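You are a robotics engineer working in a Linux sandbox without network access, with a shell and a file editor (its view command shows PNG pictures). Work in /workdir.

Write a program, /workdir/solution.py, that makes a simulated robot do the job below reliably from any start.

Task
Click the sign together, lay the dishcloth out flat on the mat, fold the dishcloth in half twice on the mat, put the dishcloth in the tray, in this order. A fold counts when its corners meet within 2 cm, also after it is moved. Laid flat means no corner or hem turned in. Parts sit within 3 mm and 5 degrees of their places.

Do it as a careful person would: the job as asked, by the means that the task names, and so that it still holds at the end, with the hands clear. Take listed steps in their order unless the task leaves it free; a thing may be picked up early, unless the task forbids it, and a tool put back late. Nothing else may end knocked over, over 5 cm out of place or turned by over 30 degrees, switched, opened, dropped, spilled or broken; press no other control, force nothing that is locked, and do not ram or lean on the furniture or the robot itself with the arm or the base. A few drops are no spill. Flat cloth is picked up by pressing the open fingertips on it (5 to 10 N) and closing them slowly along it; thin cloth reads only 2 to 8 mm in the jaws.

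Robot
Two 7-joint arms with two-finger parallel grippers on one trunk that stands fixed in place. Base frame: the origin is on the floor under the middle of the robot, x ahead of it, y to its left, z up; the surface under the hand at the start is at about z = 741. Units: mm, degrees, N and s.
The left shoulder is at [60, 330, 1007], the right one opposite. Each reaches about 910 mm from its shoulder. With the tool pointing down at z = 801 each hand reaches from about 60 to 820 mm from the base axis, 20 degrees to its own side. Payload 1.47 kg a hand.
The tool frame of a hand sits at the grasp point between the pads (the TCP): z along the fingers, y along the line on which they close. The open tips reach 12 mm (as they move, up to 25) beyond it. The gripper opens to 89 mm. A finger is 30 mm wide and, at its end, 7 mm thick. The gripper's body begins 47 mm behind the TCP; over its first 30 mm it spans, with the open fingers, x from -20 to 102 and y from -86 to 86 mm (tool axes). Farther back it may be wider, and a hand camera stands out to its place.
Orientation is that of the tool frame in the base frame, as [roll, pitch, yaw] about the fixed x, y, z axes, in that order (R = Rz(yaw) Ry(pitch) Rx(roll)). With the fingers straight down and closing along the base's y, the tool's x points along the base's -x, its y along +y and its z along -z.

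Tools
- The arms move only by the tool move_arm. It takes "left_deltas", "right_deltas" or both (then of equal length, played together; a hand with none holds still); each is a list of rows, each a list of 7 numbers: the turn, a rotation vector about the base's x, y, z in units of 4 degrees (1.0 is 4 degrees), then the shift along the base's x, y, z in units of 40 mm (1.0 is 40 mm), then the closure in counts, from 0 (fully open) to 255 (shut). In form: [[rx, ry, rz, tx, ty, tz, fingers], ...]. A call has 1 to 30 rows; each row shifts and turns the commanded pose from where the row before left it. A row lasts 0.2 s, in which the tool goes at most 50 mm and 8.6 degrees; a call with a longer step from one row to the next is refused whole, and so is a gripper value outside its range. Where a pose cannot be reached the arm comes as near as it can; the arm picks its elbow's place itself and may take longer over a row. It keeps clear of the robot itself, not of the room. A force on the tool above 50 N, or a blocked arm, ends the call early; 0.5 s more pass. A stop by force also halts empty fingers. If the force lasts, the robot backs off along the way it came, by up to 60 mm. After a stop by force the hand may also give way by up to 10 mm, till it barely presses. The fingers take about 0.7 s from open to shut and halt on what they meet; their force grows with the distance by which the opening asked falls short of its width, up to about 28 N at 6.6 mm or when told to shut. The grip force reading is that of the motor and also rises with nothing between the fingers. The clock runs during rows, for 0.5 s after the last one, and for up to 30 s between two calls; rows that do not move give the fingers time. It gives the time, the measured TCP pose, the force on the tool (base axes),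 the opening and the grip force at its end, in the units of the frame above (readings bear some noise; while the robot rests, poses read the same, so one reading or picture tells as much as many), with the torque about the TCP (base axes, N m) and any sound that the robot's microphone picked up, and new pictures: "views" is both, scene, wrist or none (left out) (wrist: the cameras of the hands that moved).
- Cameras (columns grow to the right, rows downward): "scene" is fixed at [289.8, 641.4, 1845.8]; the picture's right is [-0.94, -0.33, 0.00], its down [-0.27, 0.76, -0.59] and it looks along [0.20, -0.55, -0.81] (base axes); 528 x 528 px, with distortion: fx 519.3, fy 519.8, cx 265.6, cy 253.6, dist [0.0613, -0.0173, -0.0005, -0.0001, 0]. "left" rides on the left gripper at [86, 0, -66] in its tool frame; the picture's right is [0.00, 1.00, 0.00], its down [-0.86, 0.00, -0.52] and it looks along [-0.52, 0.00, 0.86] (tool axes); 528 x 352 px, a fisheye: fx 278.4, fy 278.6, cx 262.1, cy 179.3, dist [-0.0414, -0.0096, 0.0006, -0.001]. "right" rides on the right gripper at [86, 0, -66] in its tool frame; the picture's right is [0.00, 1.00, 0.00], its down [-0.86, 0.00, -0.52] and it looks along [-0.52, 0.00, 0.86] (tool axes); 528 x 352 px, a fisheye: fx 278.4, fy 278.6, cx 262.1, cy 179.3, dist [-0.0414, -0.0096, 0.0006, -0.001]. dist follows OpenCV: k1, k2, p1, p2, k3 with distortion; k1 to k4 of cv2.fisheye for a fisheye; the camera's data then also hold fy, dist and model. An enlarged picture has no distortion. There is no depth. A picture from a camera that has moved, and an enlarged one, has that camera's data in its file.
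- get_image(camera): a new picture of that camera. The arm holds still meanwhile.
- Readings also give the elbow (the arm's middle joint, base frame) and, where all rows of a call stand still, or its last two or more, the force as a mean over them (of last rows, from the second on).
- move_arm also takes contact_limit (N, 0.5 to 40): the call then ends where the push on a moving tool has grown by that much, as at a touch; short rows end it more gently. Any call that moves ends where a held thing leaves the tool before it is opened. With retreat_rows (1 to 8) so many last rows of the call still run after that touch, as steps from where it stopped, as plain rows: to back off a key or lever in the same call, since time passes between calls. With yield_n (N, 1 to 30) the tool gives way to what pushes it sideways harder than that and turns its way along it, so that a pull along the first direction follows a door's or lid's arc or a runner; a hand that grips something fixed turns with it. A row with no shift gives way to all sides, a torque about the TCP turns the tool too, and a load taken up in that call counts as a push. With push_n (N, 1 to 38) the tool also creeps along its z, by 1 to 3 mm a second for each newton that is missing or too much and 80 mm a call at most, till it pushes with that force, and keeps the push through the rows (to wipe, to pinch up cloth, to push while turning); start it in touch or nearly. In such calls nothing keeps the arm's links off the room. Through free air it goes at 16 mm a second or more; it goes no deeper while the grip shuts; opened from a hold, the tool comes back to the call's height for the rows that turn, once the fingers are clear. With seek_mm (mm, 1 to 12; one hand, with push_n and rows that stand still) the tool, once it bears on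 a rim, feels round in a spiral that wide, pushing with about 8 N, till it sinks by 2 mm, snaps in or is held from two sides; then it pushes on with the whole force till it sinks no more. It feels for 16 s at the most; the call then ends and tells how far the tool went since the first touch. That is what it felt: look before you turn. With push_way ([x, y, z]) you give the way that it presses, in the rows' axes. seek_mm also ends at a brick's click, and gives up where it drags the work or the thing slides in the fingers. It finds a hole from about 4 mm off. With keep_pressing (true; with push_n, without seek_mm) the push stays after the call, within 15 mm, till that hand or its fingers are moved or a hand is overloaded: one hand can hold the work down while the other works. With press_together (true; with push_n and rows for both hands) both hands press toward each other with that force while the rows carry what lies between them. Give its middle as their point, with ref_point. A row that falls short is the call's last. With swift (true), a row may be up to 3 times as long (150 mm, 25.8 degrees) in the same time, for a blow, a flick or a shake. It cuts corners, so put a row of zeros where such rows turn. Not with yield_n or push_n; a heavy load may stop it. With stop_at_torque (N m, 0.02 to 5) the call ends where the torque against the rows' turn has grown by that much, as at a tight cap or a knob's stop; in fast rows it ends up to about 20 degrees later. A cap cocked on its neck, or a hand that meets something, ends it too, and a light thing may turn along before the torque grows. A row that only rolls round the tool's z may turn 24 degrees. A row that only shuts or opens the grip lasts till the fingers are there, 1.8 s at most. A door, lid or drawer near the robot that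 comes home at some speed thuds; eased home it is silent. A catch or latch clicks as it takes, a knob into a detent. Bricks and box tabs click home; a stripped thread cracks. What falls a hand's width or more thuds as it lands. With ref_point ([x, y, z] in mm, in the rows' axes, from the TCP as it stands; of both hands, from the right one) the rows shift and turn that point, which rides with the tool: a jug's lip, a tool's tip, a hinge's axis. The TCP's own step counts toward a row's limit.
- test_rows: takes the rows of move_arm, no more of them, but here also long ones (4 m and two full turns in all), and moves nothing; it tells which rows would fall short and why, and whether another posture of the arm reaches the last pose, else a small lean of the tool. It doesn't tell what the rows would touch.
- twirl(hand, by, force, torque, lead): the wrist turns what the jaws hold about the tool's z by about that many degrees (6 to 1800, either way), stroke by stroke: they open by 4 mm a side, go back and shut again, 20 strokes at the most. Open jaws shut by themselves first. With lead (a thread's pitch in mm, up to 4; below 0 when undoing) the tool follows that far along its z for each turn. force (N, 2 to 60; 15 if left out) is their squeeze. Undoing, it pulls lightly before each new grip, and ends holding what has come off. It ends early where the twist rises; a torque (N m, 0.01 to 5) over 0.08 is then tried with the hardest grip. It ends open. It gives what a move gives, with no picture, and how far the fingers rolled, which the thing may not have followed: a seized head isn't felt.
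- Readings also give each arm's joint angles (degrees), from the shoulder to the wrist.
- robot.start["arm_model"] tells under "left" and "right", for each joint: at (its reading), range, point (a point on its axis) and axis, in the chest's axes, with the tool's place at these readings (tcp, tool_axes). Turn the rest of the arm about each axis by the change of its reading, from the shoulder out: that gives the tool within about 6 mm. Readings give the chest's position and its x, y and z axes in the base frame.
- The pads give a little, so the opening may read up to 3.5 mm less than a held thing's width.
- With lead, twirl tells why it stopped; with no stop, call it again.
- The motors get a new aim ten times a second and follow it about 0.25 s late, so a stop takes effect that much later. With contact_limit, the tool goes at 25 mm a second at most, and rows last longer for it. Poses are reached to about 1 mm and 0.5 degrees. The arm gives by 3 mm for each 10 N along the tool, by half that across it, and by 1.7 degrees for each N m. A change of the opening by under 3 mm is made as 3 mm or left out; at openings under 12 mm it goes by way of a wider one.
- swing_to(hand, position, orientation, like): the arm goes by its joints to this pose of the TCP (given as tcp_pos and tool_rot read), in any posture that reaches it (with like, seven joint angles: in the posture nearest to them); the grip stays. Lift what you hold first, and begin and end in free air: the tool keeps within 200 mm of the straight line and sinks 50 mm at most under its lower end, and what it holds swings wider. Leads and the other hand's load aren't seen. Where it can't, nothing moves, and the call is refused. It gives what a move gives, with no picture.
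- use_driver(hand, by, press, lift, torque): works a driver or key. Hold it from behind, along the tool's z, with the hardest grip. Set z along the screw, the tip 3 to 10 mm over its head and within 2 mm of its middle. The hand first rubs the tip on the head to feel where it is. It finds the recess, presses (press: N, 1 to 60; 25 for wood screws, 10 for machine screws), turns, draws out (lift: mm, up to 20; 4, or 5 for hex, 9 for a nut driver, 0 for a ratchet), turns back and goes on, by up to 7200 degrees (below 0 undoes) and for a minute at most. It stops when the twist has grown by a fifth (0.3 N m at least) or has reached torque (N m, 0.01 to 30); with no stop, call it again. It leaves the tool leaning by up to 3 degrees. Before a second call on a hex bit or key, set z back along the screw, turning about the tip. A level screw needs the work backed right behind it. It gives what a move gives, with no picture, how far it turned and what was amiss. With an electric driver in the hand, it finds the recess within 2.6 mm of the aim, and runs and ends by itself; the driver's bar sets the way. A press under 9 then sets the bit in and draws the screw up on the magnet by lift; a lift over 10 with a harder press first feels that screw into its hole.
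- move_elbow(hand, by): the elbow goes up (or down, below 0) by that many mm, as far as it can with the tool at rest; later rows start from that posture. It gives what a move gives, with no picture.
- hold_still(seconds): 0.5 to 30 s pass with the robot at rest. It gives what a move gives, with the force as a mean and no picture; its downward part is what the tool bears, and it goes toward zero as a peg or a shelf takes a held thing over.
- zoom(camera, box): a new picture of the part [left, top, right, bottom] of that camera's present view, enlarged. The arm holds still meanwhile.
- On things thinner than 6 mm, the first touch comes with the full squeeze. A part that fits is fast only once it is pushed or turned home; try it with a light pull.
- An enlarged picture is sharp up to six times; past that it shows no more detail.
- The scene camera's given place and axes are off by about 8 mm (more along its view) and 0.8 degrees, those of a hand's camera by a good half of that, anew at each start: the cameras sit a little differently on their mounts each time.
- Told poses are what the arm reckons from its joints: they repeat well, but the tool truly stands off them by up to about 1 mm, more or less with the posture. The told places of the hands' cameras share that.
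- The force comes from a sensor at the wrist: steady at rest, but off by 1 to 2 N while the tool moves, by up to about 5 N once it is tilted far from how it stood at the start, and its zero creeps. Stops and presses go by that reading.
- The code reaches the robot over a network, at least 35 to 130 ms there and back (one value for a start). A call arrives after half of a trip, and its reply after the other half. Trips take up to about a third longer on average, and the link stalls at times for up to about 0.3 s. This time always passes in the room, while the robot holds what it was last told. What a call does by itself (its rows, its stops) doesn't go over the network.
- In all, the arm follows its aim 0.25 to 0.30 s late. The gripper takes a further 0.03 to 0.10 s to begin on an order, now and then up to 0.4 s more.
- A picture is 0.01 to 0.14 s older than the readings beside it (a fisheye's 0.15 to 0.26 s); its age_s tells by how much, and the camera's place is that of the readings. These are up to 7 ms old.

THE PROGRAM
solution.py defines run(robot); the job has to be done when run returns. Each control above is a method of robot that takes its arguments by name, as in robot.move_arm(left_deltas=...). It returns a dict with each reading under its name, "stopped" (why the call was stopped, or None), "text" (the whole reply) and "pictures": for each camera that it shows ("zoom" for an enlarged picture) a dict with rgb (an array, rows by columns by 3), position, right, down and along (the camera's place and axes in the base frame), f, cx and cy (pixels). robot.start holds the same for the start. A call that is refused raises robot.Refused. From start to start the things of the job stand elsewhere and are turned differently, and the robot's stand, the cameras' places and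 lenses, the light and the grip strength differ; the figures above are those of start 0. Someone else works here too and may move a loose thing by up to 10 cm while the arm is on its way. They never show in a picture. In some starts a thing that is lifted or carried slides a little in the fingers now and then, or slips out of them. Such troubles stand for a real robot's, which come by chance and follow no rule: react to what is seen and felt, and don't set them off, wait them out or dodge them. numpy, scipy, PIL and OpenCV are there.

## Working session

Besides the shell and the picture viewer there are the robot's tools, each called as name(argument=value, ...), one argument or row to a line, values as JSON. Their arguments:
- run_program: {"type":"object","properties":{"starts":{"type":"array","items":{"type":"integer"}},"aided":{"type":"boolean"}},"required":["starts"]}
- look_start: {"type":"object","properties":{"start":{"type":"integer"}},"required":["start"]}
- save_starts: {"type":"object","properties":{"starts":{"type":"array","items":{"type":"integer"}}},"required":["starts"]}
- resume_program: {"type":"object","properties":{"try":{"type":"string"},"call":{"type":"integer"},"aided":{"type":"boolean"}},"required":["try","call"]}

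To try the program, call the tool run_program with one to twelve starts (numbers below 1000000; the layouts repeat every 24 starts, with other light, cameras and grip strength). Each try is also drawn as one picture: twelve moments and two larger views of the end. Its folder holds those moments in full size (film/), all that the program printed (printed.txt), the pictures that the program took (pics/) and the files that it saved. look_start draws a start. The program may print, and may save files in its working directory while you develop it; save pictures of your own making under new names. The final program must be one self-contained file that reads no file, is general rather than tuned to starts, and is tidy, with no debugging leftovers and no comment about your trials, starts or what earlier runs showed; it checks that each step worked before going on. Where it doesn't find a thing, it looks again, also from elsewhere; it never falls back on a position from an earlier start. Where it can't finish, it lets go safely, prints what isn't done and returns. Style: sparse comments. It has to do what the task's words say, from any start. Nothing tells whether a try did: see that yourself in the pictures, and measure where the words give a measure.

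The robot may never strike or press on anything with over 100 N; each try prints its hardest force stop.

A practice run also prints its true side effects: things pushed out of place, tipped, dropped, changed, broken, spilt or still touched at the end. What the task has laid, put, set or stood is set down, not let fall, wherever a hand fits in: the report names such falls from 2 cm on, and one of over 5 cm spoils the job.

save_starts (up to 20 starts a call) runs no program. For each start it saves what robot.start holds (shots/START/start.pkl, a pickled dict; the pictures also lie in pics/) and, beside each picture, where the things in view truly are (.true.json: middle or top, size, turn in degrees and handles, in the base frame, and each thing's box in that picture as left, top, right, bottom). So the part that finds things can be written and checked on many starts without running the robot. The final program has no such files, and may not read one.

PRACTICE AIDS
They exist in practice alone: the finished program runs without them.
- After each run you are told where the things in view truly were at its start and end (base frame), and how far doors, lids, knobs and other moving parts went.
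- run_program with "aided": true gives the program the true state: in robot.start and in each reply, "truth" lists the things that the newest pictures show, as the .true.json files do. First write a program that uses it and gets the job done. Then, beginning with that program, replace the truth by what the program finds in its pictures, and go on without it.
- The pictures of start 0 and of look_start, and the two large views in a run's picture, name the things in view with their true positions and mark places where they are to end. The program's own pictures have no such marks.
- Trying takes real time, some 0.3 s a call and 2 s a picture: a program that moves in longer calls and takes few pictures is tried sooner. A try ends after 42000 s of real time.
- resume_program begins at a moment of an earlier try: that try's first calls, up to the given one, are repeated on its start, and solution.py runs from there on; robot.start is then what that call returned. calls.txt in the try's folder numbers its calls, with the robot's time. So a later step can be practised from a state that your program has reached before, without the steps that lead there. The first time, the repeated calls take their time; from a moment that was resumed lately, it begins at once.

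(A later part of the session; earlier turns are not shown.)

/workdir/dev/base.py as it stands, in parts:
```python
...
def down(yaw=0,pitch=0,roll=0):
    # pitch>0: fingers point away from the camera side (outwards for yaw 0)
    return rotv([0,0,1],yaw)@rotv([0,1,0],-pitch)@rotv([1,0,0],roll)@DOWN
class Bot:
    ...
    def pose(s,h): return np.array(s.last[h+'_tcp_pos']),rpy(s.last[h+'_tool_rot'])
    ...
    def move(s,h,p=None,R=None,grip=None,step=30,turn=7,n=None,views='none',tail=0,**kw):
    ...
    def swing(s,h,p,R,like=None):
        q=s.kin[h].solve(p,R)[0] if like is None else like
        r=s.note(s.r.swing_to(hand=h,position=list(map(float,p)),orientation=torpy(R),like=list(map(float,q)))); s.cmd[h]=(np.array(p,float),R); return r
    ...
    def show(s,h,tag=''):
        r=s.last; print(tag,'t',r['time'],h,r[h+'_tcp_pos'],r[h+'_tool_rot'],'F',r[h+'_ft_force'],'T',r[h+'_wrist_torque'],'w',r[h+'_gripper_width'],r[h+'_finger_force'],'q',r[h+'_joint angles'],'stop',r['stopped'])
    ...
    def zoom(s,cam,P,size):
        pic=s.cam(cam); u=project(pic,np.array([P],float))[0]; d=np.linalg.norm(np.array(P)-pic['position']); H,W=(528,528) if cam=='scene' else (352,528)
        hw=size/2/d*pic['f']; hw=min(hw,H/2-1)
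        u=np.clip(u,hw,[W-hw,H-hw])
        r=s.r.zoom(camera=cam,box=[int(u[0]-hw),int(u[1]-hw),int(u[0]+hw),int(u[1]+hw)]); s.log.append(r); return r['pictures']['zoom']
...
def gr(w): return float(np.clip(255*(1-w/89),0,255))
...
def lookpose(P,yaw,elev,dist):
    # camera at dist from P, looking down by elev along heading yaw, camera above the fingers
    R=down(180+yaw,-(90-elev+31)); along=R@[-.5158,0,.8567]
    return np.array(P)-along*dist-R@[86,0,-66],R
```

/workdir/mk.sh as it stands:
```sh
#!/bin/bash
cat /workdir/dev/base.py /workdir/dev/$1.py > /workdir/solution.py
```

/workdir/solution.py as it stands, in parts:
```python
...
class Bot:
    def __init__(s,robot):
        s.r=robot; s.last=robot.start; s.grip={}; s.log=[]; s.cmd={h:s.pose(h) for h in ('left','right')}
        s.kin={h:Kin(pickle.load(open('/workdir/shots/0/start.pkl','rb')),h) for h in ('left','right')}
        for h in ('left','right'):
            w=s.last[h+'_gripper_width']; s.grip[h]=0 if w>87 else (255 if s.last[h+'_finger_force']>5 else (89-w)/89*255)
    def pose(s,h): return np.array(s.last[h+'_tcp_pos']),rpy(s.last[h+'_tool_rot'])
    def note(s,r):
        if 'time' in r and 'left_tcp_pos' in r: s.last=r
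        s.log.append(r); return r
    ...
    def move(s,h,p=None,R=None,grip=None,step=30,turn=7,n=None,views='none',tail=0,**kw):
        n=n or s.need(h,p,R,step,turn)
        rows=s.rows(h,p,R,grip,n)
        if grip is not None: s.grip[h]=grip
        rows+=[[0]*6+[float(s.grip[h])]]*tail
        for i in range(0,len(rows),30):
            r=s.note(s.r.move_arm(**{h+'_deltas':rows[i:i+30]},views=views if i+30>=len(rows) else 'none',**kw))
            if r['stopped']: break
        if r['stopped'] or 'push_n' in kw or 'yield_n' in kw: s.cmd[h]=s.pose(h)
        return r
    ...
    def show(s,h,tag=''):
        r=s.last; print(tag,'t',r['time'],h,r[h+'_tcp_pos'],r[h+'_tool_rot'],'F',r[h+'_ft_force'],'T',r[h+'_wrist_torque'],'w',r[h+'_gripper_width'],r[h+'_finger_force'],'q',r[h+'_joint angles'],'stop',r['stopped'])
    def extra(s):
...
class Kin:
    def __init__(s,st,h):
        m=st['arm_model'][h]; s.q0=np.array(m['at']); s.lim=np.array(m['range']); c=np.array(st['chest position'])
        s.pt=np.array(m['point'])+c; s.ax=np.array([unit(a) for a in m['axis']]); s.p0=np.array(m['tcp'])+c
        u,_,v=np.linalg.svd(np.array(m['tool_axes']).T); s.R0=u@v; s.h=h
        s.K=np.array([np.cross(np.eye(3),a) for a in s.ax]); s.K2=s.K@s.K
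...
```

View /workdir/tmp/a.png

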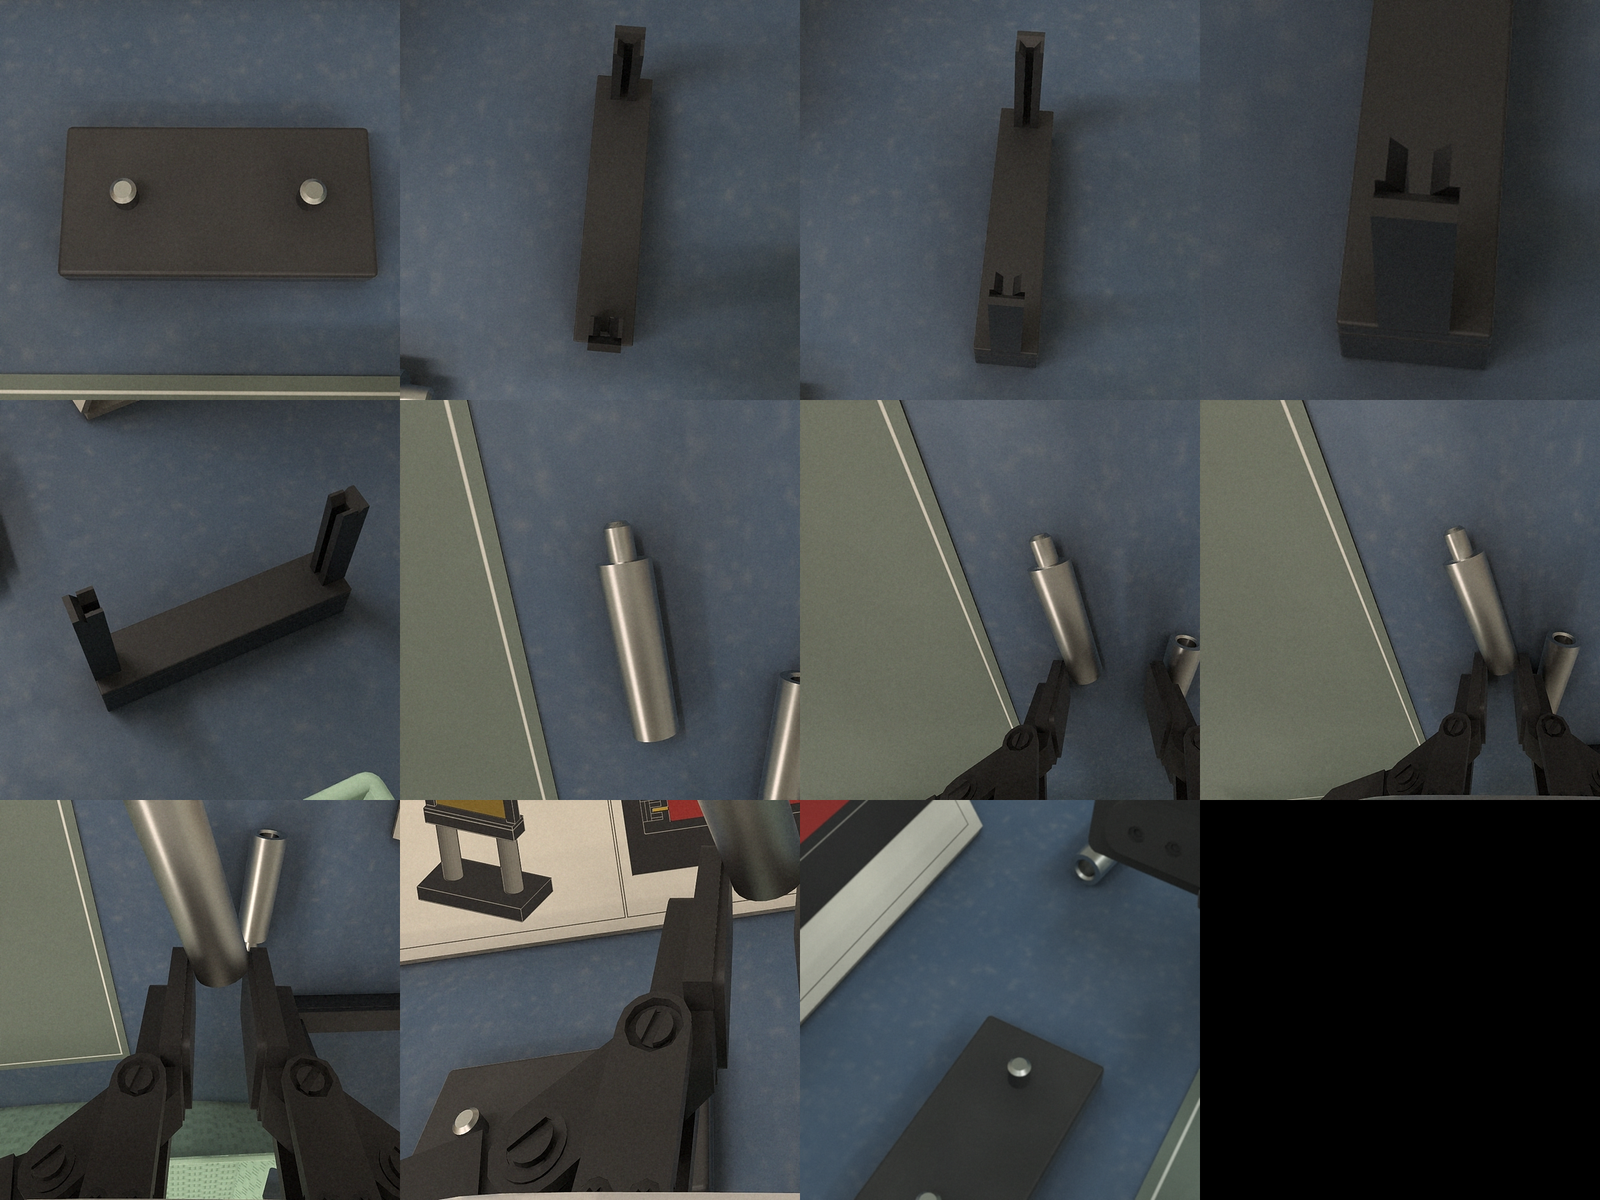

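```bash
cd /workdir; cat > dev/e31.py <<'EOF'
def run(robot):
    b=Bot(robot); out=[]
    P=np.array([480,150,900.])
    b.swing('left',P,down(180-23)); b.show('left')
    p,R=lookpose(P+Z*120,90-23,15,430); b.swing('right',p,R); b.show('right')
    for yaw,g in ((157,0),(67,0),(67,gr(45)),(67,255)):
        b.move('left',P,down(yaw),grip=g,tail=3); b.show('left')
        out.append((b.pose('left'),b.zoom('right',P+Z*70,250)))
        if yaw==157: out.append((b.pose('left'),b.zoom('right',P+Z*150,430)))
    pickle.dump(out,open('out.pkl','wb'))
EOF
./mk.sh e31
```

```text
(no output)
```

run_program(
  starts=[7],
  aided=true,
)

```text
start 7: the program crashed; ended at 4 s after 2 calls; force stops 0; side effects: none; picture: runs/040_start7/film.png
truly, at the start (base frame, mm): card frame middle [712.0, -244.0, 768.0], turned 175.0 degrees; offer card middle [581.0, 219.0, 778.0], turned -60.0 degrees; header clip middle [592.0, 334.0, 755.0], turned -137.0 degrees; sign post middle [651.0, -147.0, 749.0], turned -98.0 degrees; sign post middle [597.0, -94.0, 749.0], turned 95.0 degrees; dishcloth middle [361.0, 337.0, 739.0], its own corners [[212.0, 542.0, 741.0], [173.0, 276.0, 679.0], [502.0, 141.0, 742.0], [592.0, 407.0, 741.0]], 100% lying open; mat top [390.0, -50.0, 741.0], turned -90.0 degrees; show tray top [499.0, -434.0, 744.0], turned -95.0 degrees; tray middle [499.0, -434.0, 771.0], turned -95.0 degrees; card block middle [579.0, 218.0, 750.0], turned -60.0 degrees; sign foot middle [615.0, 50.0, 752.0], turned -90.0 degrees; leaflet middle [812.0, 90.0, 873.0], turned -90.0 degrees
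truly, at the end (base frame, mm): card frame middle [712.0, -244.0, 768.0], turned 175.0 degrees; offer card middle [581.0, 219.0, 778.0], turned -60.0 degrees; header clip middle [592.0, 334.0, 755.0], turned -137.0 degrees; sign post middle [651.0, -147.0, 749.0], turned -98.0 degrees; sign post middle [597.0, -94.0, 749.0], turned 95.0 degrees; dishcloth middle [361.0, 337.0, 739.0], its own corners [[212.0, 542.0, 741.0], [173.0, 276.0, 679.0], [502.0, 141.0, 742.0], [592.0, 407.0, 741.0]], 100% lying open; mat top [390.0, -50.0, 741.0], turned -90.0 degrees; show tray top [499.0, -434.0, 744.0], turned -95.0 degrees; card block middle [579.0, 218.0, 750.0], turned -60.0 degrees; sign foot middle [615.0, 50.0, 752.0], turned -90.0 degrees; tray middle [499.0, -434.0, 771.0], turned -95.0 degrees; leaflet middle [812.0, 90.0, 873.0], turned -90.0 degrees
 t 3.8 left [480.1, 149.8, 899.3] [-179.9, 0.0, -23.1] F [0.0, -0.2, 0.0] T [0.04, 0.0, 0.0] w 88.9 0.1 q [27.5, 2.3, -4.3, 126.0, 0.1, 51.8, 0.0] stop None
Traceback (most recent call last):
  File "solution.py", line 223, in run
    p,R=lookpose(P+Z*120,90-23,15,430); b.swing('right',p,R); b.show('right')
                                        ~~~~~~~^^^^^^^^^^^^^
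  File "solution.py", line 44, in swing
    r=s.note(s.r.swing_to(hand=h,position=list(map(float,p)),orientation=torpy(R),like=list(map(float,q)))); s.cmd[h]=(np.array(p,float),R); return r
             ~~~~~~~~~~~~^^^^^^^^^^^^^^^^^^^^^^^^^^^^^^^^^^^^^^^^^^^^^^^^^^^^^^^^^^^^^^^^^^^^^^^^^^^^^^^^^
Refused: it found no way there; nothing moved
```

```bash
mkdir -p /workdir/src; cd /workdir; cat > src/a_core.py <<'EOF'
"""Click the price sign together, then lay out, fold twice and put away the dishcloth."""
import itertools

import cv2
import numpy as np
from scipy.optimize import least_squares
from scipy.spatial.transform import Rotation

X, Y, Z = np.eye(3)
TABLE = 740.0
MAT = 741.0


class Failed(Exception):
    """A step did not work."""


# ---------------------------------------------------------------- geometry

def unit(v):
    v = np.asarray(v, float)
    return v / np.linalg.norm(v, axis=-1, keepdims=True)


def norm(v):
    return np.linalg.norm(v, axis=-1)


def sin(deg):
    return np.sin(np.radians(deg))


def cos(deg):
    return np.cos(np.radians(deg))


def wrap(deg, period=360):
    return (deg + period / 2) % period - period / 2


def heading(deg):
    return np.array([cos(deg), sin(deg), 0.0])


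def bearing(v):
    return np.degrees(np.arctan2(v[1], v[0]))


def at(p, z):
    return np.array([p[0], p[1], z], float)


def turn(axis, deg):
    return Rotation.from_rotvec(unit(axis) * np.radians(deg)).as_matrix()


def turn_between(R0, R1):
    return Rotation.from_matrix(R1 @ R0.T).as_rotvec(degrees=True)


def tool(azimuth, tilt=0.0, roll=0.0):
    """Fingers down, camera side toward the azimuth; a positive tilt points them to that side."""
    return turn(Z, azimuth) @ turn(Y, -tilt) @ turn(X, roll) @ np.diag([1.0, -1.0, -1.0])


def tip(width):
    """How far the fingertips reach beyond the TCP at this opening."""
    return 12 + 13 * np.sqrt(max(0.0, 1 - (width / 89) ** 2))


def ramp(n):
    return np.arange(1, n + 1) / n


def polyline(points, step):
    points = np.array(points, float)
    s = np.r_[0, np.cumsum(norm(np.diff(points, axis=0)))]
    marks = ramp(int(np.ceil(s[-1] / step))) * s[-1]
    return np.stack([np.interp(marks, s, column) for column in points.T], 1)


class Box:
    def __init__(self, centre, R, size):
        self.centre, self.R, self.half = np.array(centre, float), R, np.array(size, float) / 2

    def distance(self, points):
        d = np.abs((points - self.centre) @ self.R) - self.half
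        return norm(np.maximum(d, 0)) + np.minimum(d.max(-1), 0)


def balls_in(low, high, radius):
    """Spheres (x, y, z, r) that line the inside of a box."""
    low, high = np.array(low) + radius, np.array(high) - radius
    axes = [np.linspace(a, b, 1 + int(np.ceil(abs(b - a) / (1.6 * radius) - 1e-6))) for a, b in zip(low, high)]
    return np.array([(*p, radius) for p in itertools.product(*axes)])


def hand_shape(width):
    w, t = width / 2, tip(width)
    finger = np.vstack([balls_in((-15, w, t - 20), (15, w + 7, t), 3.5),
                        balls_in((-15, w + 2, t - 44), (15, w + 16, t - 16), 7),
                        balls_in((-20, w + 4, t - 70), (20, w + 40, t - 40), 12),
                        balls_in((-20, 30, -90), (20, 65 + width / 4, -47), 16)])
    body = np.vstack([balls_in((-22, -40, -90), (22, 40, -47), 14),
                      balls_in((-62, -42, -150), (42, 42, -85), 24),
                      balls_in((60, -24, -105), (104, 24, -50), 16),
                      balls_in((30, -24, -150), (100, 24, -100), 22),
                      [(0, 0, -175, 45), (0, 0, -215, 45), (0, 0, -250, 48)]])
    return np.vstack([finger, finger * [1, -1, 1, 1], body])


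# ---------------------------------------------------------------- kinematics

class Chain:
    """Batched kinematics of one arm, from the model that the robot tells."""

    def __init__(self, start, side):
        model = start["arm_model"][side]
        origin, axes = np.array(start["chest position"]), np.array(start["chest axes"])
        self.zero, self.limits = np.array(model["at"]), np.array(model["range"])
        self.points = np.array(model["point"]) @ axes + origin
        self.axes = unit(np.array(model["axis"]) @ axes)
        self.tcp = np.array(model["tcp"]) @ axes + origin
        self.frame = Rotation.from_matrix((np.array(model["tool_axes"]) @ axes).T).as_matrix()
        self.skew = np.array([np.cross(np.eye(3), a) for a in self.axes])
        self.shoulder = self.points[0]

    def forward(self, q):
        d = np.radians(q - self.zero)[..., None, None]
        turns = np.eye(3) + np.sin(d) * self.skew + (1 - np.cos(d)) * (self.skew @ self.skew)
        R, t = np.tile(np.eye(3), (len(q), 1, 1)), np.zeros((len(q), 3))
        points, axes = np.empty((2, len(q), 7, 3))
        for i in range(7):
            points[:, i], axes[:, i] = R @ self.points[i] + t, R @ self.axes[i]
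            R = R @ turns[:, i]
            t = points[:, i] - R @ self.points[i]
        return R @ self.tcp + t, R @ self.frame, points, axes

    def linearise(self, q, p, R):
        p0, R0, points, axes = self.forward(q)
        error = np.c_[p - p0, 200 * Rotation.from_matrix(R @ R0.swapaxes(1, 2)).as_rotvec()]
        return error, np.concatenate([np.cross(axes, p0[:, None] - points), 200 * axes], 2)

    def solve(self, p, R, q, relax=30):
        """Joint angles and a strain figure (above 10: out of reach) for each pose, starting from q."""
        weight = np.array([0, 0, 60, 0, 20, 0, 3.0])
        for i in range(relax + 12):
            error, Jt = self.linearise(q, p, R)
            error *= np.minimum(1, 120 / (norm(error) + 1e-9))[:, None]
            pull = weight * (i < relax)
            step = np.linalg.solve(Jt @ Jt.swapaxes(1, 2) + np.diag(pull + 40),
                                   Jt @ error[..., None] - (pull * np.radians(q))[..., None])[..., 0]
            q = np.clip(q + np.clip(np.degrees(step), -20, 20), self.limits[:, 0] + 3, self.limits[:, 1] - 3)
        error, Jt = self.linearise(q, p, R)
        margin = np.minimum(q - self.limits[:, 0], self.limits[:, 1] - q)
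        agility = np.linalg.svd(Jt, compute_uv=False)[:, -1]
        strain = ((q[:, 2] / 50) ** 2 + (q[:, 4] / 70) ** 2 + (q[:, 6] / 170) ** 2
                  + (np.maximum(0, 25 - margin) ** 2).sum(1) / 80
                  + (np.maximum(0, 50 - q[:, 3]) / 9) ** 2 + (np.maximum(0, 50 - agility) / 18) ** 2)
        return q, strain + np.where(norm(error) > 1, 100 + norm(error), 0)

    def postures(self, p, R):
        """The most relaxed posture, elbow up, for each pose."""
        p, R = np.reshape(p, (-1, 3)), np.reshape(R, (-1, 3, 3))
        out = p - 240 * R[:, :, 2] - self.shoulder
        base = np.degrees(np.arctan2(out[:, 1], out[:, 0])) * self.axes[0, 2].round()
        seeds = np.array([(0, 10, 0, 105, q5, q6, q7) for q5, q6 in ((0, 60), (0, -40), (50, 40), (-50, 40))
                          for q7 in (-110, 0, 110)], float)
        q = np.tile(seeds, (len(p), 1))
        q[:, 0] = np.repeat(base, len(seeds))
        q, strain = self.solve(np.repeat(p, len(seeds), 0), np.repeat(R, len(seeds), 0), q)
        best = strain.reshape(len(p), -1).argmin(1) + np.arange(len(p)) * len(seeds)
        return q[best], strain[best]

    def links(self, q):
        """Spheres along the forearm and wrist."""
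        points = self.forward(q)[2]
        t = np.linspace(0, 1, 7)[:, None]
        centres = points[:, 3, None] * (1 - t) + points[:, 4, None] * t
        return np.concatenate([centres, np.full((len(q), 7, 1), 55.0)], 2)


# ---------------------------------------------------------------- motion

class Rig:
    """The robot with its latest readings and what is known to stand around it."""

    def __init__(self, robot):
        self.robot, self.reading, self.obstacles = robot, robot.start, {}
        self.left, self.right = self.hands = Hand(self, "left"), Hand(self, "right")

    def call(self, control, **arguments):
        try:
            reply = getattr(self.robot, control)(**arguments)
        except self.robot.Refused as why:
            raise Failed(f"{control} was refused: {why}") from None
        if "left_tcp_pos" in reply:
            self.reading = reply
        return reply

    def play(self, tracks, **options):
        """Runs (position, orientation, opening) rows for each hand; None keeps a value. Returns why it stopped."""
        for first in range(0, len(next(iter(tracks.values()))), 30):
            before = {hand: (hand.aim_p, hand.aim_R) for hand in tracks}
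            rows = {hand.side + "_deltas": [hand.row(*pose) for pose in track[first:first + 30]]
                    for hand, track in tracks.items()}
            try:
                stopped = self.call("move_arm", views="none", **rows, **options)["stopped"]
            except Failed:
                for hand, aim in before.items():
                    hand.aim_p, hand.aim_R = aim
                raise
            for hand in tracks:
                if stopped or "push_n" in options or "yield_n" in options or norm(hand.p - hand.aim_p) > 15:
                    hand.aim_p = hand.p
                if stopped and norm(turn_between(hand.R, hand.aim_R)) > 1.5:
                    hand.aim_R = hand.R
            if stopped:
                return stopped
        return None

    def clearance(self, balls, ignore=(), floor=True):
        """Least gap between each set of spheres and the room."""
        gap = balls[..., 2] - TABLE if floor else np.full(balls.shape[:-1], 999.0)
        for name, boxes in self.obstacles.items():
            if name not in ignore:
                for box in boxes:
                    gap = np.minimum(gap, box.distance(balls[..., :3]))
        return (gap - balls[..., 3]).min(-1)


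class Hand:
    def __init__(self, rig, side):
        self.rig, self.side = rig, side
        self.sign = 1 if side == "left" else -1
        self.chain = Chain(rig.robot.start, side)
        self.aim_p, self.aim_R = self.p, self.R
        self.opening = 0.0 if self.read("finger_force") > 10 else float(self.width)
        self.load = np.zeros((0, 4))

    def read(self, name):
        return np.array(self.rig.reading[f"{self.side}_{name}"], float)

    p = property(lambda self: self.read("tcp_pos"))
    R = property(lambda self: Rotation.from_euler("xyz", self.read("tool_rot"), degrees=True).as_matrix())
    q = property(lambda self: self.read("joint angles"))
    width = property(lambda self: self.read("gripper_width"))
    force = property(lambda self: self.read("ft_force"))
    torque = property(lambda self: self.read("wrist_torque"))
    other = property(lambda self: self.rig.right if self.sign > 0 else self.rig.left)

    def outward(self, p):
        return bearing(p - self.chain.shoulder)

    def row(self, p, R, opening):
        p = self.aim_p if p is None else np.array(p, float)
        R = self.aim_R if R is None else R
        self.opening = self.opening if opening is None else float(opening)
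        row = [*turn_between(self.aim_R, R) / 4, *(p - self.aim_p) / 40, np.clip(255 * (1 - self.opening / 89), 0, 255)]
        self.aim_p, self.aim_R = p, R
        return [float(v) for v in row]

    def play(self, track, **options):
        return self.rig.play({self: track}, **options)

    def line(self, p=None, R=None, opening=None, step=25.0, rows=None):
        p = self.aim_p if p is None else np.array(p, float)
        spin = np.zeros(3) if R is None else turn_between(self.aim_R, R)
        rows = rows or int(max(1, np.ceil(norm(p - self.aim_p) / step), np.ceil(norm(spin) / 6)))
        return [(self.aim_p + (p - self.aim_p) * t,
                 Rotation.from_rotvec(spin * t, degrees=True).as_matrix() @ self.aim_R, opening) for t in ramp(rows)]

    def move(self, p=None, R=None, opening=None, step=25.0, rest=0):
        """A straight move through free air, which has to arrive."""
        track = self.line(p, R, opening, step)
        stopped = self.play(track + [(None, None, None)] * rest)
        if stopped or norm(self.p - track[-1][0]) > 6 or norm(turn_between(self.R, track[-1][1])) > 4:
            raise Failed(f"the {self.side} hand did not arrive: {stopped or 'out of reach'}")

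    def grip(self, opening):
        self.play([(None, None, opening)] + [(None, None, None)] * (2 if opening == 0 else 0))

    def shape(self, p, R, opening):
        balls = np.vstack([hand_shape(opening), self.load])
        centres = np.einsum("nij,kj->nki", np.reshape(R, (-1, 3, 3)), balls[:, :3]) + np.reshape(p, (-1, 1, 3))
        return np.concatenate([centres, np.broadcast_to(balls[:, 3:], (*centres.shape[:2], 1))], 2)

    def body(self, q, opening):
        p, R = self.chain.forward(q)[:2]
        return np.concatenate([self.shape(p, R, opening), self.chain.links(q)], 1)

    def room(self, q, opening, ignore=()):
        """Least gap to the room and to the other arm in each posture."""
        mine = self.body(q, opening)
        theirs = self.other.body(self.other.q[None], self.other.width)[0]
        large, theirs = mine[:, mine[0, :, 3] > 10], theirs[theirs[:, 3] > 10]
        apart = norm(large[:, :, None, :3] - theirs[:, :3]) - large[:, :, None, 3] - theirs[:, 3]
        return np.minimum(self.rig.clearance(mine, ignore), apart.min((1, 2)) - 25)

    def route(self, goal):
        """Postures from here to the goal that keep clear, raising the arm where needed."""
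        start, best = self.q, None
        ends = self.room(np.array([start, goal]), self.width).min()
        for lift, fold in ((0, 0), (12, 0), (20, 15), (32, 20), (45, 35)):
            up = np.array([0, -lift, 0, fold, 0, 0, 0.0])
            via = [start, goal] if lift == 0 else [start, *np.clip([start + up, goal + up], *(self.chain.limits + [6, -6]).T), goal]
            gap = self.room(polyline(via, 4), self.width).min()
            if best is None or gap > best[0]:
                best = gap, via
            if gap > min(30, ends - 2):
                break
        if best[0] < min(6, ends - 2):
            raise Failed(f"no clear way for the {self.side} arm")
        return best[1]

    def swing(self, q):
        """Goes to a posture along the joints' straight line, in parts that the robot takes as given."""
        start = self.q
        p = self.chain.forward(start + (q - start) * np.linspace(0, 1, 13)[:, None])[0]
        bulge = norm(p - np.linspace(p[0], p[-1], 13)).max()
        if bulge > 120 or p[:, 2].min() < min(p[0, 2], p[-1, 2]) - 30:
            self.swing((start + q) / 2)
            return self.swing(q)
        p, R = (v[0] for v in self.chain.forward(q[None])[:2])
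        stopped = self.rig.call("swing_to", hand=self.side, position=p.tolist(), like=q.tolist(),
                                orientation=Rotation.from_matrix(R).as_euler("xyz", degrees=True).tolist())["stopped"]
        self.aim_p, self.aim_R = (self.p, self.R) if stopped else (p, R)
        if stopped:
            raise Failed(f"the {self.side} arm was stopped: {stopped}")

    def go(self, p, R, q=None):
        if q is None:
            (q,), (strain,) = self.chain.postures(p, R)
            if strain > 100:
                raise Failed(f"the {self.side} arm cannot reach {np.round(p)}")
        if np.abs(q - self.q).max() < 12 and self.room(polyline([self.q, q + 1e-3], 3), self.width).min() > 10:
            return self.move(p, R)
        for posture in self.route(q)[1:]:
            self.swing(posture)

    def park(self):
        p = np.array([330, self.sign * 600, 1010.0])
        if norm(self.p - p) > 20:
            self.go(p, tool(self.outward(p)))
EOF
cat > src/dbg.py <<'EOF'

# ======== development only
import pickle, time
np.set_printoptions(precision=2, suppress=True, linewidth=200)
LOG = []
_call = Rig.call
def _logged(self, control, **a):
    r = _call(self, control, **a); LOG.append(r); return r
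Rig.call = _logged
def show(h, tag=''):
    r = h.rig.reading; s = h.side
    extra = ' / '.join(l for l in r['text'].split('\n') if l and not l.startswith(('left_', 'right_', 'chest', 'time', 'left joints', 'right joints')))
    print(tag, '#%d' % len(LOG), 't', r['time'], s[0], r[s + '_tcp_pos'], r[s + '_tool_rot'], 'F', r[s + '_ft_force'], 'T', r[s + '_wrist_torque'], 'w', r[s + '_gripper_width'], 'q', np.round(r[s + '_joint angles']).astype(int).tolist(), extra)
def truth(rig, name, say=True):
    for r in LOG[::-1] + [rig.robot.start]:
        t = [t for t in r.get('truth') or [] if t['name'] == name]
        if t:
            if say: print('  T', name, [(k.get('centre', k.get('top')), k.get('yaw'), k.get('tilt'), k.get('foot_top_z')) for k in t])
            return t
def dzoom(h, P, size):
    p, R = h.p, h.R
    Q = np.array([[0, 1, 0], [-.8567, 0, -.5158], [-.5158, 0, .8567]]) @ (R.T @ (P - p) - [86, 0, -66])
    r = np.hypot(Q[0], Q[1]) + 1e-9; th = np.arctan2(r, Q[2]); d = th * (1 - .0414 * th ** 2)
    u = 278 * d * Q[:2] / r + [264, 176]; hw = min(174, size / 2 / norm(Q) * 278); u = np.clip(u, hw, [528 - hw, 352 - hw])
    return h.rig.call('zoom', camera=h.side, box=[int(u[0] - hw), int(u[1] - hw), int(u[0] + hw), int(u[1] + hw)])['pictures']['zoom']
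def dlook(P, yaw, elev, dist):
    R = tool(yaw, 90 - elev + 31)
    return np.array(P) - R @ [-.5158, 0, .8567] * dist - R @ [86, 0, -66], R
def nextcfg():
    L = open('/workdir/dev/cfgs.txt').read().strip().split('\n'); open('/workdir/dev/cfgs.txt', 'w').write('\n'.join(L[1:]) + '\n'); print('CFG', L[0]); return eval('dict(%s)' % L[0])
EOF
cat > mk.sh <<'EOF'
#!/bin/bash
cd /workdir; cat src/[a-z]_*.py src/dbg.py dev/$1.py > solution.py
EOF
cat > tmp/lib.py <<'EOF'
import glob,pickle
exec(''.join(open(f).read() for f in sorted(glob.glob('/workdir/src/[a-z]_*.py')))+open('/workdir/src/dbg.py').read())
class Fake:
    def __init__(s,n): s.start=pickle.load(open(f'/workdir/shots/{n}/start.pkl','rb'))
EOF
cat > tmp/t.py <<'EOF'
exec(open('/workdir/tmp/lib.py').read())
rig=Rig(Fake(7)); h=rig.right
print(len(hand_shape(40)))
def t(h,p,R,tag=''):
    t0=time.time(); q,s=h.chain.postures(np.array(p,float),R); e,J=h.chain.linearise(q,np.array([p]),R[None])
    print(tag,q[0].round(),s.round(1),'agil',np.linalg.svd(J,compute_uv=False)[0,-1].round(),'room',h.room(q,30).round(),'%.2fs'%(time.time()-t0))
for f in ([615,50],[665,-50],[665,150],[715,0],[715,150],[765,50]):
  for h in rig.hands:
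    p=at(f,803); az=h.outward(p)
    for tilt in (60,70): t(h,p-heading(az)*20,tool(az,tilt),f'{f} {h.side} ins {tilt}')
for f in ([615,50],[665,-50],[715,0],[715,50],[765,50]):
  for h in rig.hands:
    for z in (845,900):
      for tilt in (0,15,30,40): t(h,at(f,z),tool(-90*h.sign,tilt),f'{f} {h.side} z{z} lean {tilt}')
P=np.array([480,150,900.]); t(rig.right,*dlook(P+Z*120,67,15,430))
EOF
python3 tmp/t.py
```

```text
145
[615, 50] left ins 60 [ 27.  41.  -0. 132.   0. -53.   0.] [0.] agil 75.0 room [39.] 0.01s
[615, 50] left ins 70 [ 27.  50.  -0. 129.   0. -69.   0.] [0.] agil 90.0 room [21.] 0.01s
[615, 50] right ins 60 [ 34.  45.  -0. 121.   0. -46.  -0.] [0.] agil 71.0 room [39.] 0.01s
[615, 50] right ins 70 [ 34.  53.  -0. 118.   0. -61.  -0.] [0.] agil 85.0 room [21.] 0.01s
[665, -50] left ins 60 [ 32.  49.  -0. 111.   0. -41.   0.] [0.] agil 67.0 room [39.] 0.01s
[665, -50] left ins 70 [ 32.  56.  -0. 109.   0. -55.  -0.] [0.] agil 81.0 room [21.] 0.01s
[665, -50] right ins 60 [ 25.  45.  -0. 122.   0. -47.  -0.] [0.] agil 72.0 room [39.] 0.01s
[665, -50] right ins 70 [ 25.  52.  -0. 120.   0. -62.  -0.] [0.] agil 86.0 room [21.] 0.01s
[665, 150] left ins 60 [ 17.  42.  -0. 130.   0. -52.   0.] [0.] agil 75.0 room [39.] 0.01s
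[665, 150] left ins 70 [ 17.  50.  -0. 127.   0. -67.   0.] [0.] agil 89.0 room [21.] 0.01s
[665, 150] right ins 60 [ 38.  56.  -0.  96.   0. -32.  -0.] [0.] agil 61.0 room [39.] 0.01s
[665, 150] right ins 70 [ 38.  62.  -0.  94.   0. -46.  -0.] [0.] agil 72.0 room [21.] 0.01s
[715, 0] left ins 60 [ 27.  51.  -0. 107.   0. -38.   0.] [0.] agil 65.0 room [39.] 0.01s
[715, 0] left ins 70 [ 27.  58.  -0. 104.   0. -52.  -0.] [0.] agil 78.0 room [21.] 0.01s
[715, 0] right ins 60 [ 27.  51.  -0. 107.   0. -38.  -0.] [0.] agil 65.0 room [39.] 0.01s
[715, 0] right ins 70 [ 27.  58.  -0. 104.   0. -52.  -0.] [0.] agil 78.0 room [21.] 0.01s
[715, 150] left ins 60 [ 15.  46.  -0. 120.   0. -46.   0.] [0.] agil 70.0 room [39.] 0.01s
[715, 150] left ins 70 [ 15.  53.  -0. 117.   0. -60.   0.] [0.] agil 85.0 room [21.] 0.01s
[715, 150] right ins 60 [ 36.  62.  -0.  84.   0. -26.  -0.] [0.] agil 56.0 room [39.] 0.01s
[715, 150] right ins 70 [ 36.  68.  -0.  81.   0. -39.  -0.] [0.] agil 64.0 room [21.] 0.01s
[765, 50] left ins 60 [ 22.  54.  -0. 100.   0. -34.   0.] [0.] agil 62.0 room [39.] 0.01s
[765, 50] left ins 70 [ 22.  61.  -0.  97.   0. -48.  -0.] [0.] agil 74.0 room [21.] 0.01s
[765, 50] right ins 60 [ 28.  60.  -0.  88.   0. -28.  -0.] [0.] agil 58.0 room [39.] 0.01s
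[765, 50] right ins 70 [ 28.  66.  -0.  85.   0. -41.  -0.] [0.] agil 67.0 room [21.] 0.01s
[615, 50] left z845 lean 0 [ 26.  36.   1.  87.  -1.  57. -63.] [0.1] agil 72.0 room [81.] 0.01s
[615, 50] left z845 lean 15 [ 18.  33.   5.  95.  15.  48. -77.] [0.3] agil 78.0 room [78.] 0.01s
[615, 50] left z845 lean 30 [ 11.  32.  10. 100.  35.  44. -95.] [0.6] agil 78.0 room [78.] 0.01s
[615, 50] left z845 lean 40 [   7.   33.   11.  101.   48.   46. -108.] [0.9] agil 78.0 room [78.] 0.01s
[615, 50] left z900 lean 0 [ 26.  33.   1.  83.  -1.  64. -63.] [0.1] agil 69.0 room [75.] 0.01s
[615, 50] left z900 lean 15 [ 19.  28.   4.  92.  15.  55. -75.] [0.2] agil 76.0 room [93.] 0.01s
[615, 50] left z900 lean 30 [ 12.  27.   7.  98.  33.  50. -92.] [0.5] agil 79.0 room [113.] 0.01s
[615, 50] left z900 lean 40 [   9.   27.    9.  100.   46.   51. -103.] [0.8] agil 80.0 room [130.] 0.01s
[615, 50] right z845 lean 0 [ 34.  48.   1.  67.  -1.  65. -55.] [0.1] agil 54.0 room [70.] 0.01s
[615, 50] right z845 lean 15 [ 27.  41.   5.  81.  12.  51. -66.] [0.2] agil 68.0 room [78.] 0.01s
[615, 50] right z845 lean 30 [ 20.  39.  11.  90.  31.  42. -84.] [0.5] agil 74.0 room [78.] 0.01s
[615, 50] right z845 lean 40 [ 15.  39.  14.  93.  45.  40. -98.] [0.8] agil 73.0 room [78.] 0.01s
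[615, 50] right z900 lean 0 [ 34.  46.   1.  61.  -1.  73. -55.] [0.1] agil 48.0 room [71.] 0.01s
[615, 50] right z900 lean 15 [ 28.  38.   4.  78.  12.  58. -65.] [0.2] agil 65.0 room [107.] 0.01s
[615, 50] right z900 lean 30 [ 21.  34.   8.  88.  30.  48. -81.] [0.4] agil 73.0 room [133.] 0.01s
[615, 50] right z900 lean 40 [ 17.  33.  11.  92.  44.  45. -94.] [0.7] agil 75.0 room [133.] 0.01s
[665, -50] left z845 lean 0 [ 32.  65.   1.  37.  -1.  78. -58.] [5.1] agil 19.0 room [59.] 0.01s
[665, -50] left z845 lean 15 [ 26.  52.   5.  62.  11.  59. -67.] [0.2] agil 51.0 room [71.] 0.01s
[665, -50] left z845 lean 30 [ 19.  48.  10.  74.  27.  49. -81.] [0.4] agil 64.0 room [78.] 0.01s
[665, -50] left z845 lean 40 [ 14.  48.  14.  78.  39.  46. -93.] [0.7] agil 68.0 room [78.] 0.01s
[665, -50] left z900 lean 0 [ 32.  64.   0.  30.  -0.  86. -58.] [114.9] agil 9.0 room [52.] 0.01s
[665, -50] left z900 lean 15 [ 26.  50.   4.  58.  11.  66. -65.] [0.3] agil 45.0 room [60.] 0.01s
[665, -50] left z900 lean 30 [ 19.  44.   9.  71.  26.  54. -78.] [0.4] agil 61.0 room [68.] 0.01s
[665, -50] left z900 lean 40 [ 15.  43.  12.  77.  38.  51. -89.] [0.6] agil 67.0 room [77.] 0.01s
[665, -50] right z845 lean 0 [ 24.  46.   1.  69.  -1.  64. -65.] [0.1] agil 57.0 room [81.] 0.01s
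[665, -50] right z845 lean 15 [ 17.  42.   5.  80.  13.  54. -76.] [0.2] agil 67.0 room [78.] 0.01s
[665, -50] right z845 lean 30 [ 10.  41.  10.  86.  30.  49. -92.] [0.5] agil 72.0 room [78.] 0.01s
[665, -50] right z845 lean 40 [   5.   41.   12.   88.   42.   49. -103.] [0.8] agil 74.0 room [78.] 0.01s
[665, -50] right z900 lean 0 [ 24.  44.   1.  64.  -1.  72. -65.] [0.1] agil 52.0 room [136.] 0.01s
[665, -50] right z900 lean 15 [ 17.  38.   4.  76.  13.  61. -75.] [0.2] agil 63.0 room [133.] 0.01s
[665, -50] right z900 lean 30 [ 11.  36.   8.  83.  29.  55. -89.] [0.5] agil 71.0 room [133.] 0.01s
[665, -50] right z900 lean 40 [  6.  36.  10.  86.  41.  55. -99.] [0.7] agil 74.0 room [133.] 0.01s
[715, 0] left z845 lean 0 [ 27.  68.   0.  31.  -0.  81. -63.] [124.5] agil 11.0 room [86.] 0.01s
[715, 0] left z845 lean 15 [ 21.  61.   5.  47.  11.  67. -71.] [1.3] agil 32.0 room [78.] 0.01s
[715, 0] left z845 lean 30 [ 14.  55.   9.  60.  25.  57. -83.] [0.4] agil 50.0 room [78.] 0.01s
[715, 0] left z845 lean 40 [ 10.  55.  13.  65.  35.  54. -93.] [0.6] agil 56.0 room [78.] 0.01s
[715, 0] left z900 lean 0 [ 27.  58.   0.  39.  -0.  77. -63.] [134.2] agil 22.0 room [105.] 0.01s
[715, 0] left z900 lean 15 [ 21.  61.   4.  38.  11.  76. -69.] [4.7] agil 21.0 room [126.] 0.01s
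[715, 0] left z900 lean 30 [ 15.  52.   8.  57.  24.  63. -81.] [0.4] agil 46.0 room [133.] 0.01s
[715, 0] left z900 lean 40 [ 10.  51.  11.  63.  35.  59. -90.] [0.6] agil 54.0 room [133.] 0.01s
[715, 0] right z845 lean 0 [ 27.  68.   0.  31.  -0.  81. -63.] [124.7] agil 11.0 room [86.] 0.01s
[715, 0] right z845 lean 15 [ 21.  61.   5.  46.  11.  67. -71.] [1.4] agil 32.0 room [78.] 0.01s
[715, 0] right z845 lean 30 [ 14.  55.   9.  60.  25.  57. -83.] [0.4] agil 50.0 room [78.] 0.01s
[715, 0] right z845 lean 40 [ 10.  55.  13.  65.  35.  54. -93.] [0.6] agil 56.0 room [78.] 0.01s
[715, 0] right z900 lean 0 [ 27.  59.   0.  38.  -0.  81. -63.] [127.2] agil 20.0 room [137.] 0.01s
[715, 0] right z900 lean 15 [ 21.  61.   4.  38.  11.  76. -69.] [4.8] agil 20.0 room [133.] 0.01s
[715, 0] right z900 lean 30 [ 15.  52.   8.  57.  24.  63. -81.] [0.4] agil 46.0 room [133.] 0.01s
[715, 0] right z900 lean 40 [ 10.  51.  11.  63.  35.  59. -90.] [0.6] agil 54.0 room [133.] 0.01s
[715, 50] left z845 lean 0 [ 23.  63.   1.  40.  -1.  77. -67.] [3.7] agil 23.0 room [81.] 0.01s
[715, 50] left z845 lean 15 [ 16.  54.   5.  58.  11.  63. -76.] [0.3] agil 46.0 room [78.] 0.01s
[715, 50] left z845 lean 30 [ 10.  51.  10.  67.  26.  56. -88.] [0.4] agil 57.0 room [78.] 0.01s
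[715, 50] left z845 lean 40 [  5.  52.  12.  70.  36.  55. -98.] [0.7] agil 61.0 room [78.] 0.01s
[715, 50] left z900 lean 0 [ 23.  66.   0.  26.  -0.  88. -67.] [115.7] agil 4.0 room [135.] 0.01s
[715, 50] left z900 lean 15 [ 17.  52.   4.  53.  11.  70. -74.] [0.6] agil 39.0 room [133.] 0.01s
[715, 50] left z900 lean 30 [ 10.  48.   8.  64.  26.  62. -86.] [0.4] agil 53.0 room [133.] 0.01s
[715, 50] left z900 lean 40 [  6.  47.  11.  68.  36.  60. -94.] [0.6] agil 59.0 room [133.] 0.01s
[715, 50] right z845 lean 0 [ 30.  67.   0.  34.  -0.  78. -60.] [145.8] agil 15.0 room [72.] 0.01s
[715, 50] right z845 lean 15 [ 24.  68.   9.  35.   6.  71. -65.] [114.1] agil 16.0 room [77.] 0.01s
[715, 50] right z845 lean 30 [ 19.  61.   9.  50.  23.  59. -78.] [0.8] agil 38.0 room [78.] 0.01s
[715, 50] right z845 lean 40 [ 15.  59.  13.  58.  33.  54. -88.] [0.6] agil 49.0 room [78.] 0.01s
[715, 50] right z900 lean 0 [ 30.  67.  -0.  24.   0.  86. -60.] [152.] agil 2.0 room [110.] 0.01s
[715, 50] right z900 lean 15 [ 24.  71.  11.  20.   3.  82. -63.] [132.9] agil 4.0 room [130.] 0.01s
[715, 50] right z900 lean 30 [ 19.  59.   8.  45.  23.  65. -75.] [1.6] agil 32.0 room [133.] 0.01s
[715, 50] right z900 lean 40 [ 15.  55.  11.  55.  33.  59. -84.] [0.6] agil 46.0 room [133.] 0.01s
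[765, 50] left z845 lean 0 [ 21.  62.   0.  36.  -0.  78. -68.] [156.2] agil 18.0 room [115.] 0.01s
[765, 50] left z845 lean 15 [ 15.  72.  11.  25.   3.  78. -73.] [133.2] agil 3.0 room [91.] 0.01s
[765, 50] left z845 lean 30 [ 11.  73.   8.  27.  23.  73. -82.] [12.4] agil 7.0 room [78.] 0.01s
[765, 50] left z845 lean 40 [  7.  68.  11.  41.  31.  67. -91.] [3.4] agil 26.0 room [78.] 0.01s
[765, 50] left z900 lean 0 [ 22.  65.   0.  32.  -0.  84. -68.] [168.3] agil 13.0 room [102.] 0.01s
[765, 50] left z900 lean 15 [ 13.  60.  11.  36.   4.  74. -72.] [141.8] agil 18.0 room [157.] 0.01s
[765, 50] left z900 lean 30 [  9.  69.  16.  27.  15.  77. -78.] [117.7] agil 6.0 room [132.] 0.01s
[765, 50] left z900 lean 40 [  7.  66.  11.  36.  31.  73. -87.] [6.] agil 19.0 room [133.] 0.01s
[765, 50] right z845 lean 0 [ 28.  69.   0.  36.  -0.  74. -62.] [193.4] agil 18.0 room [38.] 0.01s
[765, 50] right z845 lean 15 [ 20.  66.  11.  35.   1.  70. -66.] [161.4] agil 18.0 room [96.] 0.01s
[765, 50] right z845 lean 30 [ 13.  68.  24.  42.   5.  60. -72.] [133.3] agil 27.0 room [78.] 0.01s
[765, 50] right z845 lean 40 [ 13.  74.  23.  33.  16.  63. -79.] [126.9] agil 15.0 room [80.] 0.01s
[765, 50] right z900 lean 0 [ 28.  69.   0.  38.  -0.  83. -62.] [277.2] agil 21.0 room [17.] 0.01s
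[765, 50] right z900 lean 15 [ 19.  62.  12.  35.   1.  70. -64.] [162.6] agil 17.0 room [151.] 0.01s
[765, 50] right z900 lean 30 [ 18.  78.  20.  13.   6.  79. -69.] [160.6] agil 15.0 room [126.] 0.01s
[765, 50] right z900 lean 40 [ 11.  73.  33.  26.   5.  68. -73.] [136.8] agil 4.0 room [145.] 0.01s
 [  -7.  -33.   -7.  175.  105.   94. -143.] [7.6] agil 56.0 room [210.] 0.01s
```

```bash
cd /workdir; cat > dev/e31.py <<'EOF'
def run(robot):
    rig=Rig(robot); L,Rr=rig.hands; out=[]
    P=np.array([620,130,930.])
    L.go(P,tool(-40)); show(L)
    p,R=dlook(P+Z*100,50,10,400); Rr.go(p,R); show(Rr)
    for az,g in ((-40,89),(50,89),(50,45),(50,0)):
        L.move(P,tool(az),g,rest=3); show(L)
        out.append(((L.p,L.R,L.width,L.q),dzoom(Rr,P+Z*70,250)))
        if g==89: out.append(((L.p,L.R,L.width,L.q),dzoom(Rr,P+Z*150,480)))
    pickle.dump(out,open('out.pkl','wb'))
EOF
./mk.sh e31; cat > tmp/t.py <<'EOF'
exec(open('/workdir/tmp/lib.py').read())
rig=Rig(Fake(7)); h=rig.right
P=np.array([620,130,930.]); p,R=dlook(P+Z*100,50,10,400); print(p,h.chain.postures(p,R),h.room(h.chain.postures(p,R)[0],89))
EOF
python3 tmp/t.py
```

```text
[ 426.25 -100.9  1043.18] (array([[  17.85,  -13.85,   -4.78,  169.5 ,  145.5 ,   90.49, -166.58]]), array([11.])) [165.58]
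```

run_program(
  starts=[7],
)

```text
start 7: the program ran to its end; ended at 18 s after 13 calls; force stops 0; side effects: none; picture: runs/041_start7/film.png
truly, at the start (base frame, mm): card frame middle [712.0, -244.0, 768.0], turned 175.0 degrees; offer card middle [581.0, 219.0, 778.0], turned -60.0 degrees; header clip middle [592.0, 334.0, 755.0], turned -137.0 degrees; sign post middle [651.0, -147.0, 749.0], turned -98.0 degrees; sign post middle [597.0, -94.0, 749.0], turned 95.0 degrees; dishcloth middle [361.0, 337.0, 739.0], its own corners [[212.0, 542.0, 741.0], [173.0, 276.0, 679.0], [502.0, 141.0, 742.0], [592.0, 407.0, 741.0]], 100% lying open; mat top [390.0, -50.0, 741.0], turned -90.0 degrees; show tray top [499.0, -434.0, 744.0], turned -95.0 degrees; tray middle [499.0, -434.0, 771.0], turned -95.0 degrees; card block middle [579.0, 218.0, 750.0], turned -60.0 degrees; sign foot middle [615.0, 50.0, 752.0], turned -90.0 degrees; leaflet middle [812.0, 90.0, 873.0], turned -90.0 degrees
truly, at the end (base frame, mm): card frame middle [712.0, -244.0, 768.0], turned 175.0 degrees; offer card middle [581.0, 219.0, 778.0], turned -60.0 degrees; header clip middle [592.0, 334.0, 755.0], turned -137.0 degrees; sign post middle [651.0, -147.0, 749.0], turned -98.0 degrees; sign post middle [597.0, -94.0, 749.0], turned 95.0 degrees; dishcloth middle [361.0, 337.0, 739.0], its own corners [[212.0, 542.0, 741.0], [173.0, 276.0, 679.0], [502.0, 141.0, 742.0], [592.0, 407.0, 741.0]], 100% lying open; mat top [390.0, -50.0, 741.0], turned -90.0 degrees; show tray top [499.0, -434.0, 744.0], turned -95.0 degrees; sign foot middle [615.0, 50.0, 752.0], turned -90.0 degrees; card block middle [579.0, 218.0, 750.0], turned -60.0 degrees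; leaflet middle [812.0, 90.0, 873.0], turned -90.0 degrees; tray middle [499.0, -434.0, 771.0], turned -95.0 degrees
 #1 t 3.4 l [620.4, 129.8, 929.8] [179.9, -0.1, -39.9] F [-0.4, -0.5, 0.1] T [0.07, -0.06, 0.0] w 88.9 q [20, 26, 0, 89, 0, 65, -20] 
 #3 t 8.5 r [426.8, -101.0, 1043.4] [-0.3, -69.0, -129.5] F [-0.7, 1.4, -0.5] T [0.13, 0.0, -0.2] w 88.9 q [16, -14, -3, 169, 145, 91, -166] 
 #4 t 9.9 l [620.1, 129.9, 929.8] [179.9, -0.1, -40.0] F [0.0, -0.2, 0.1] T [0.04, 0.0, 0.0] w 88.9 q [20, 26, 0, 89, 0, 65, -20] 
 #7 t 14.2 l [619.7, 129.9, 929.5] [-179.9, -0.1, 50.0] F [-0.1, 0.0, 0.0] T [0.01, -0.01, -0.01] w 88.9 q [30, 26, -13, 89, 6, 66, 66] 
 #10 t 16.1 l [619.7, 129.9, 929.6] [-179.9, -0.1, 50.0] F [-0.2, -0.2, 0.0] T [0.04, -0.03, 0.0] w 44.9 q [30, 26, -13, 89, 6, 66, 66] 
 #12 t 17.9 l [619.7, 129.9, 929.6] [-179.9, -0.1, 50.0] F [-0.2, -0.2, 0.1] T [0.03, -0.02, 0.0] w 0.0 q [30, 26, -13, 89, 6, 66, 66]
```

```bash
cd /workdir; cat > tmp/t.py <<'EOF'
exec(open('/workdir/tmp/lib.py').read())
out=pickle.load(open('runs/041_start7/out.pkl','rb')); ims=[]
def proj(pic,P):
    Q=(P-pic['position'])@np.array([pic['right'],pic['down'],pic['along']]).T
    return pic['f']*Q[...,:2]/Q[...,2:]+[pic['cx'],pic['cy']],Q[...,2]
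for k,((p,R,w,q),pic) in enumerate(out):
    im=np.clip(255*(pic['rgb']/255.)**.7,0,255).astype(np.uint8).copy(); ax=0 if k<2 else 1
    st=50 if k in(1,3) else 20
    for a in range(-200,201,st):
        for A,B in (((a,-400),(a,40)),((-200,a-200),(200,a-200)),((-200,a),(200,a))):
            pts=np.zeros((2,3)); pts[:,ax]=[A[0],B[0]]; pts[:,2]=[A[1],B[1]]
            u,_=proj(pic,p+pts@R.T); cv2.line(im,tuple(u[0].astype(int).tolist()),tuple(u[1].astype(int).tolist()),(255,255,0) if (A[0]==0==B[0] or A[1]==0==B[1]) else (0,200,255),1)
    ims.append(im)
cv2.imwrite('tmp/a.png',np.vstack([np.hstack(ims[:3]),np.hstack(ims[3:])])[...,::-1])
EOF
python3 tmp/t.py
```

```text
(no output)
```

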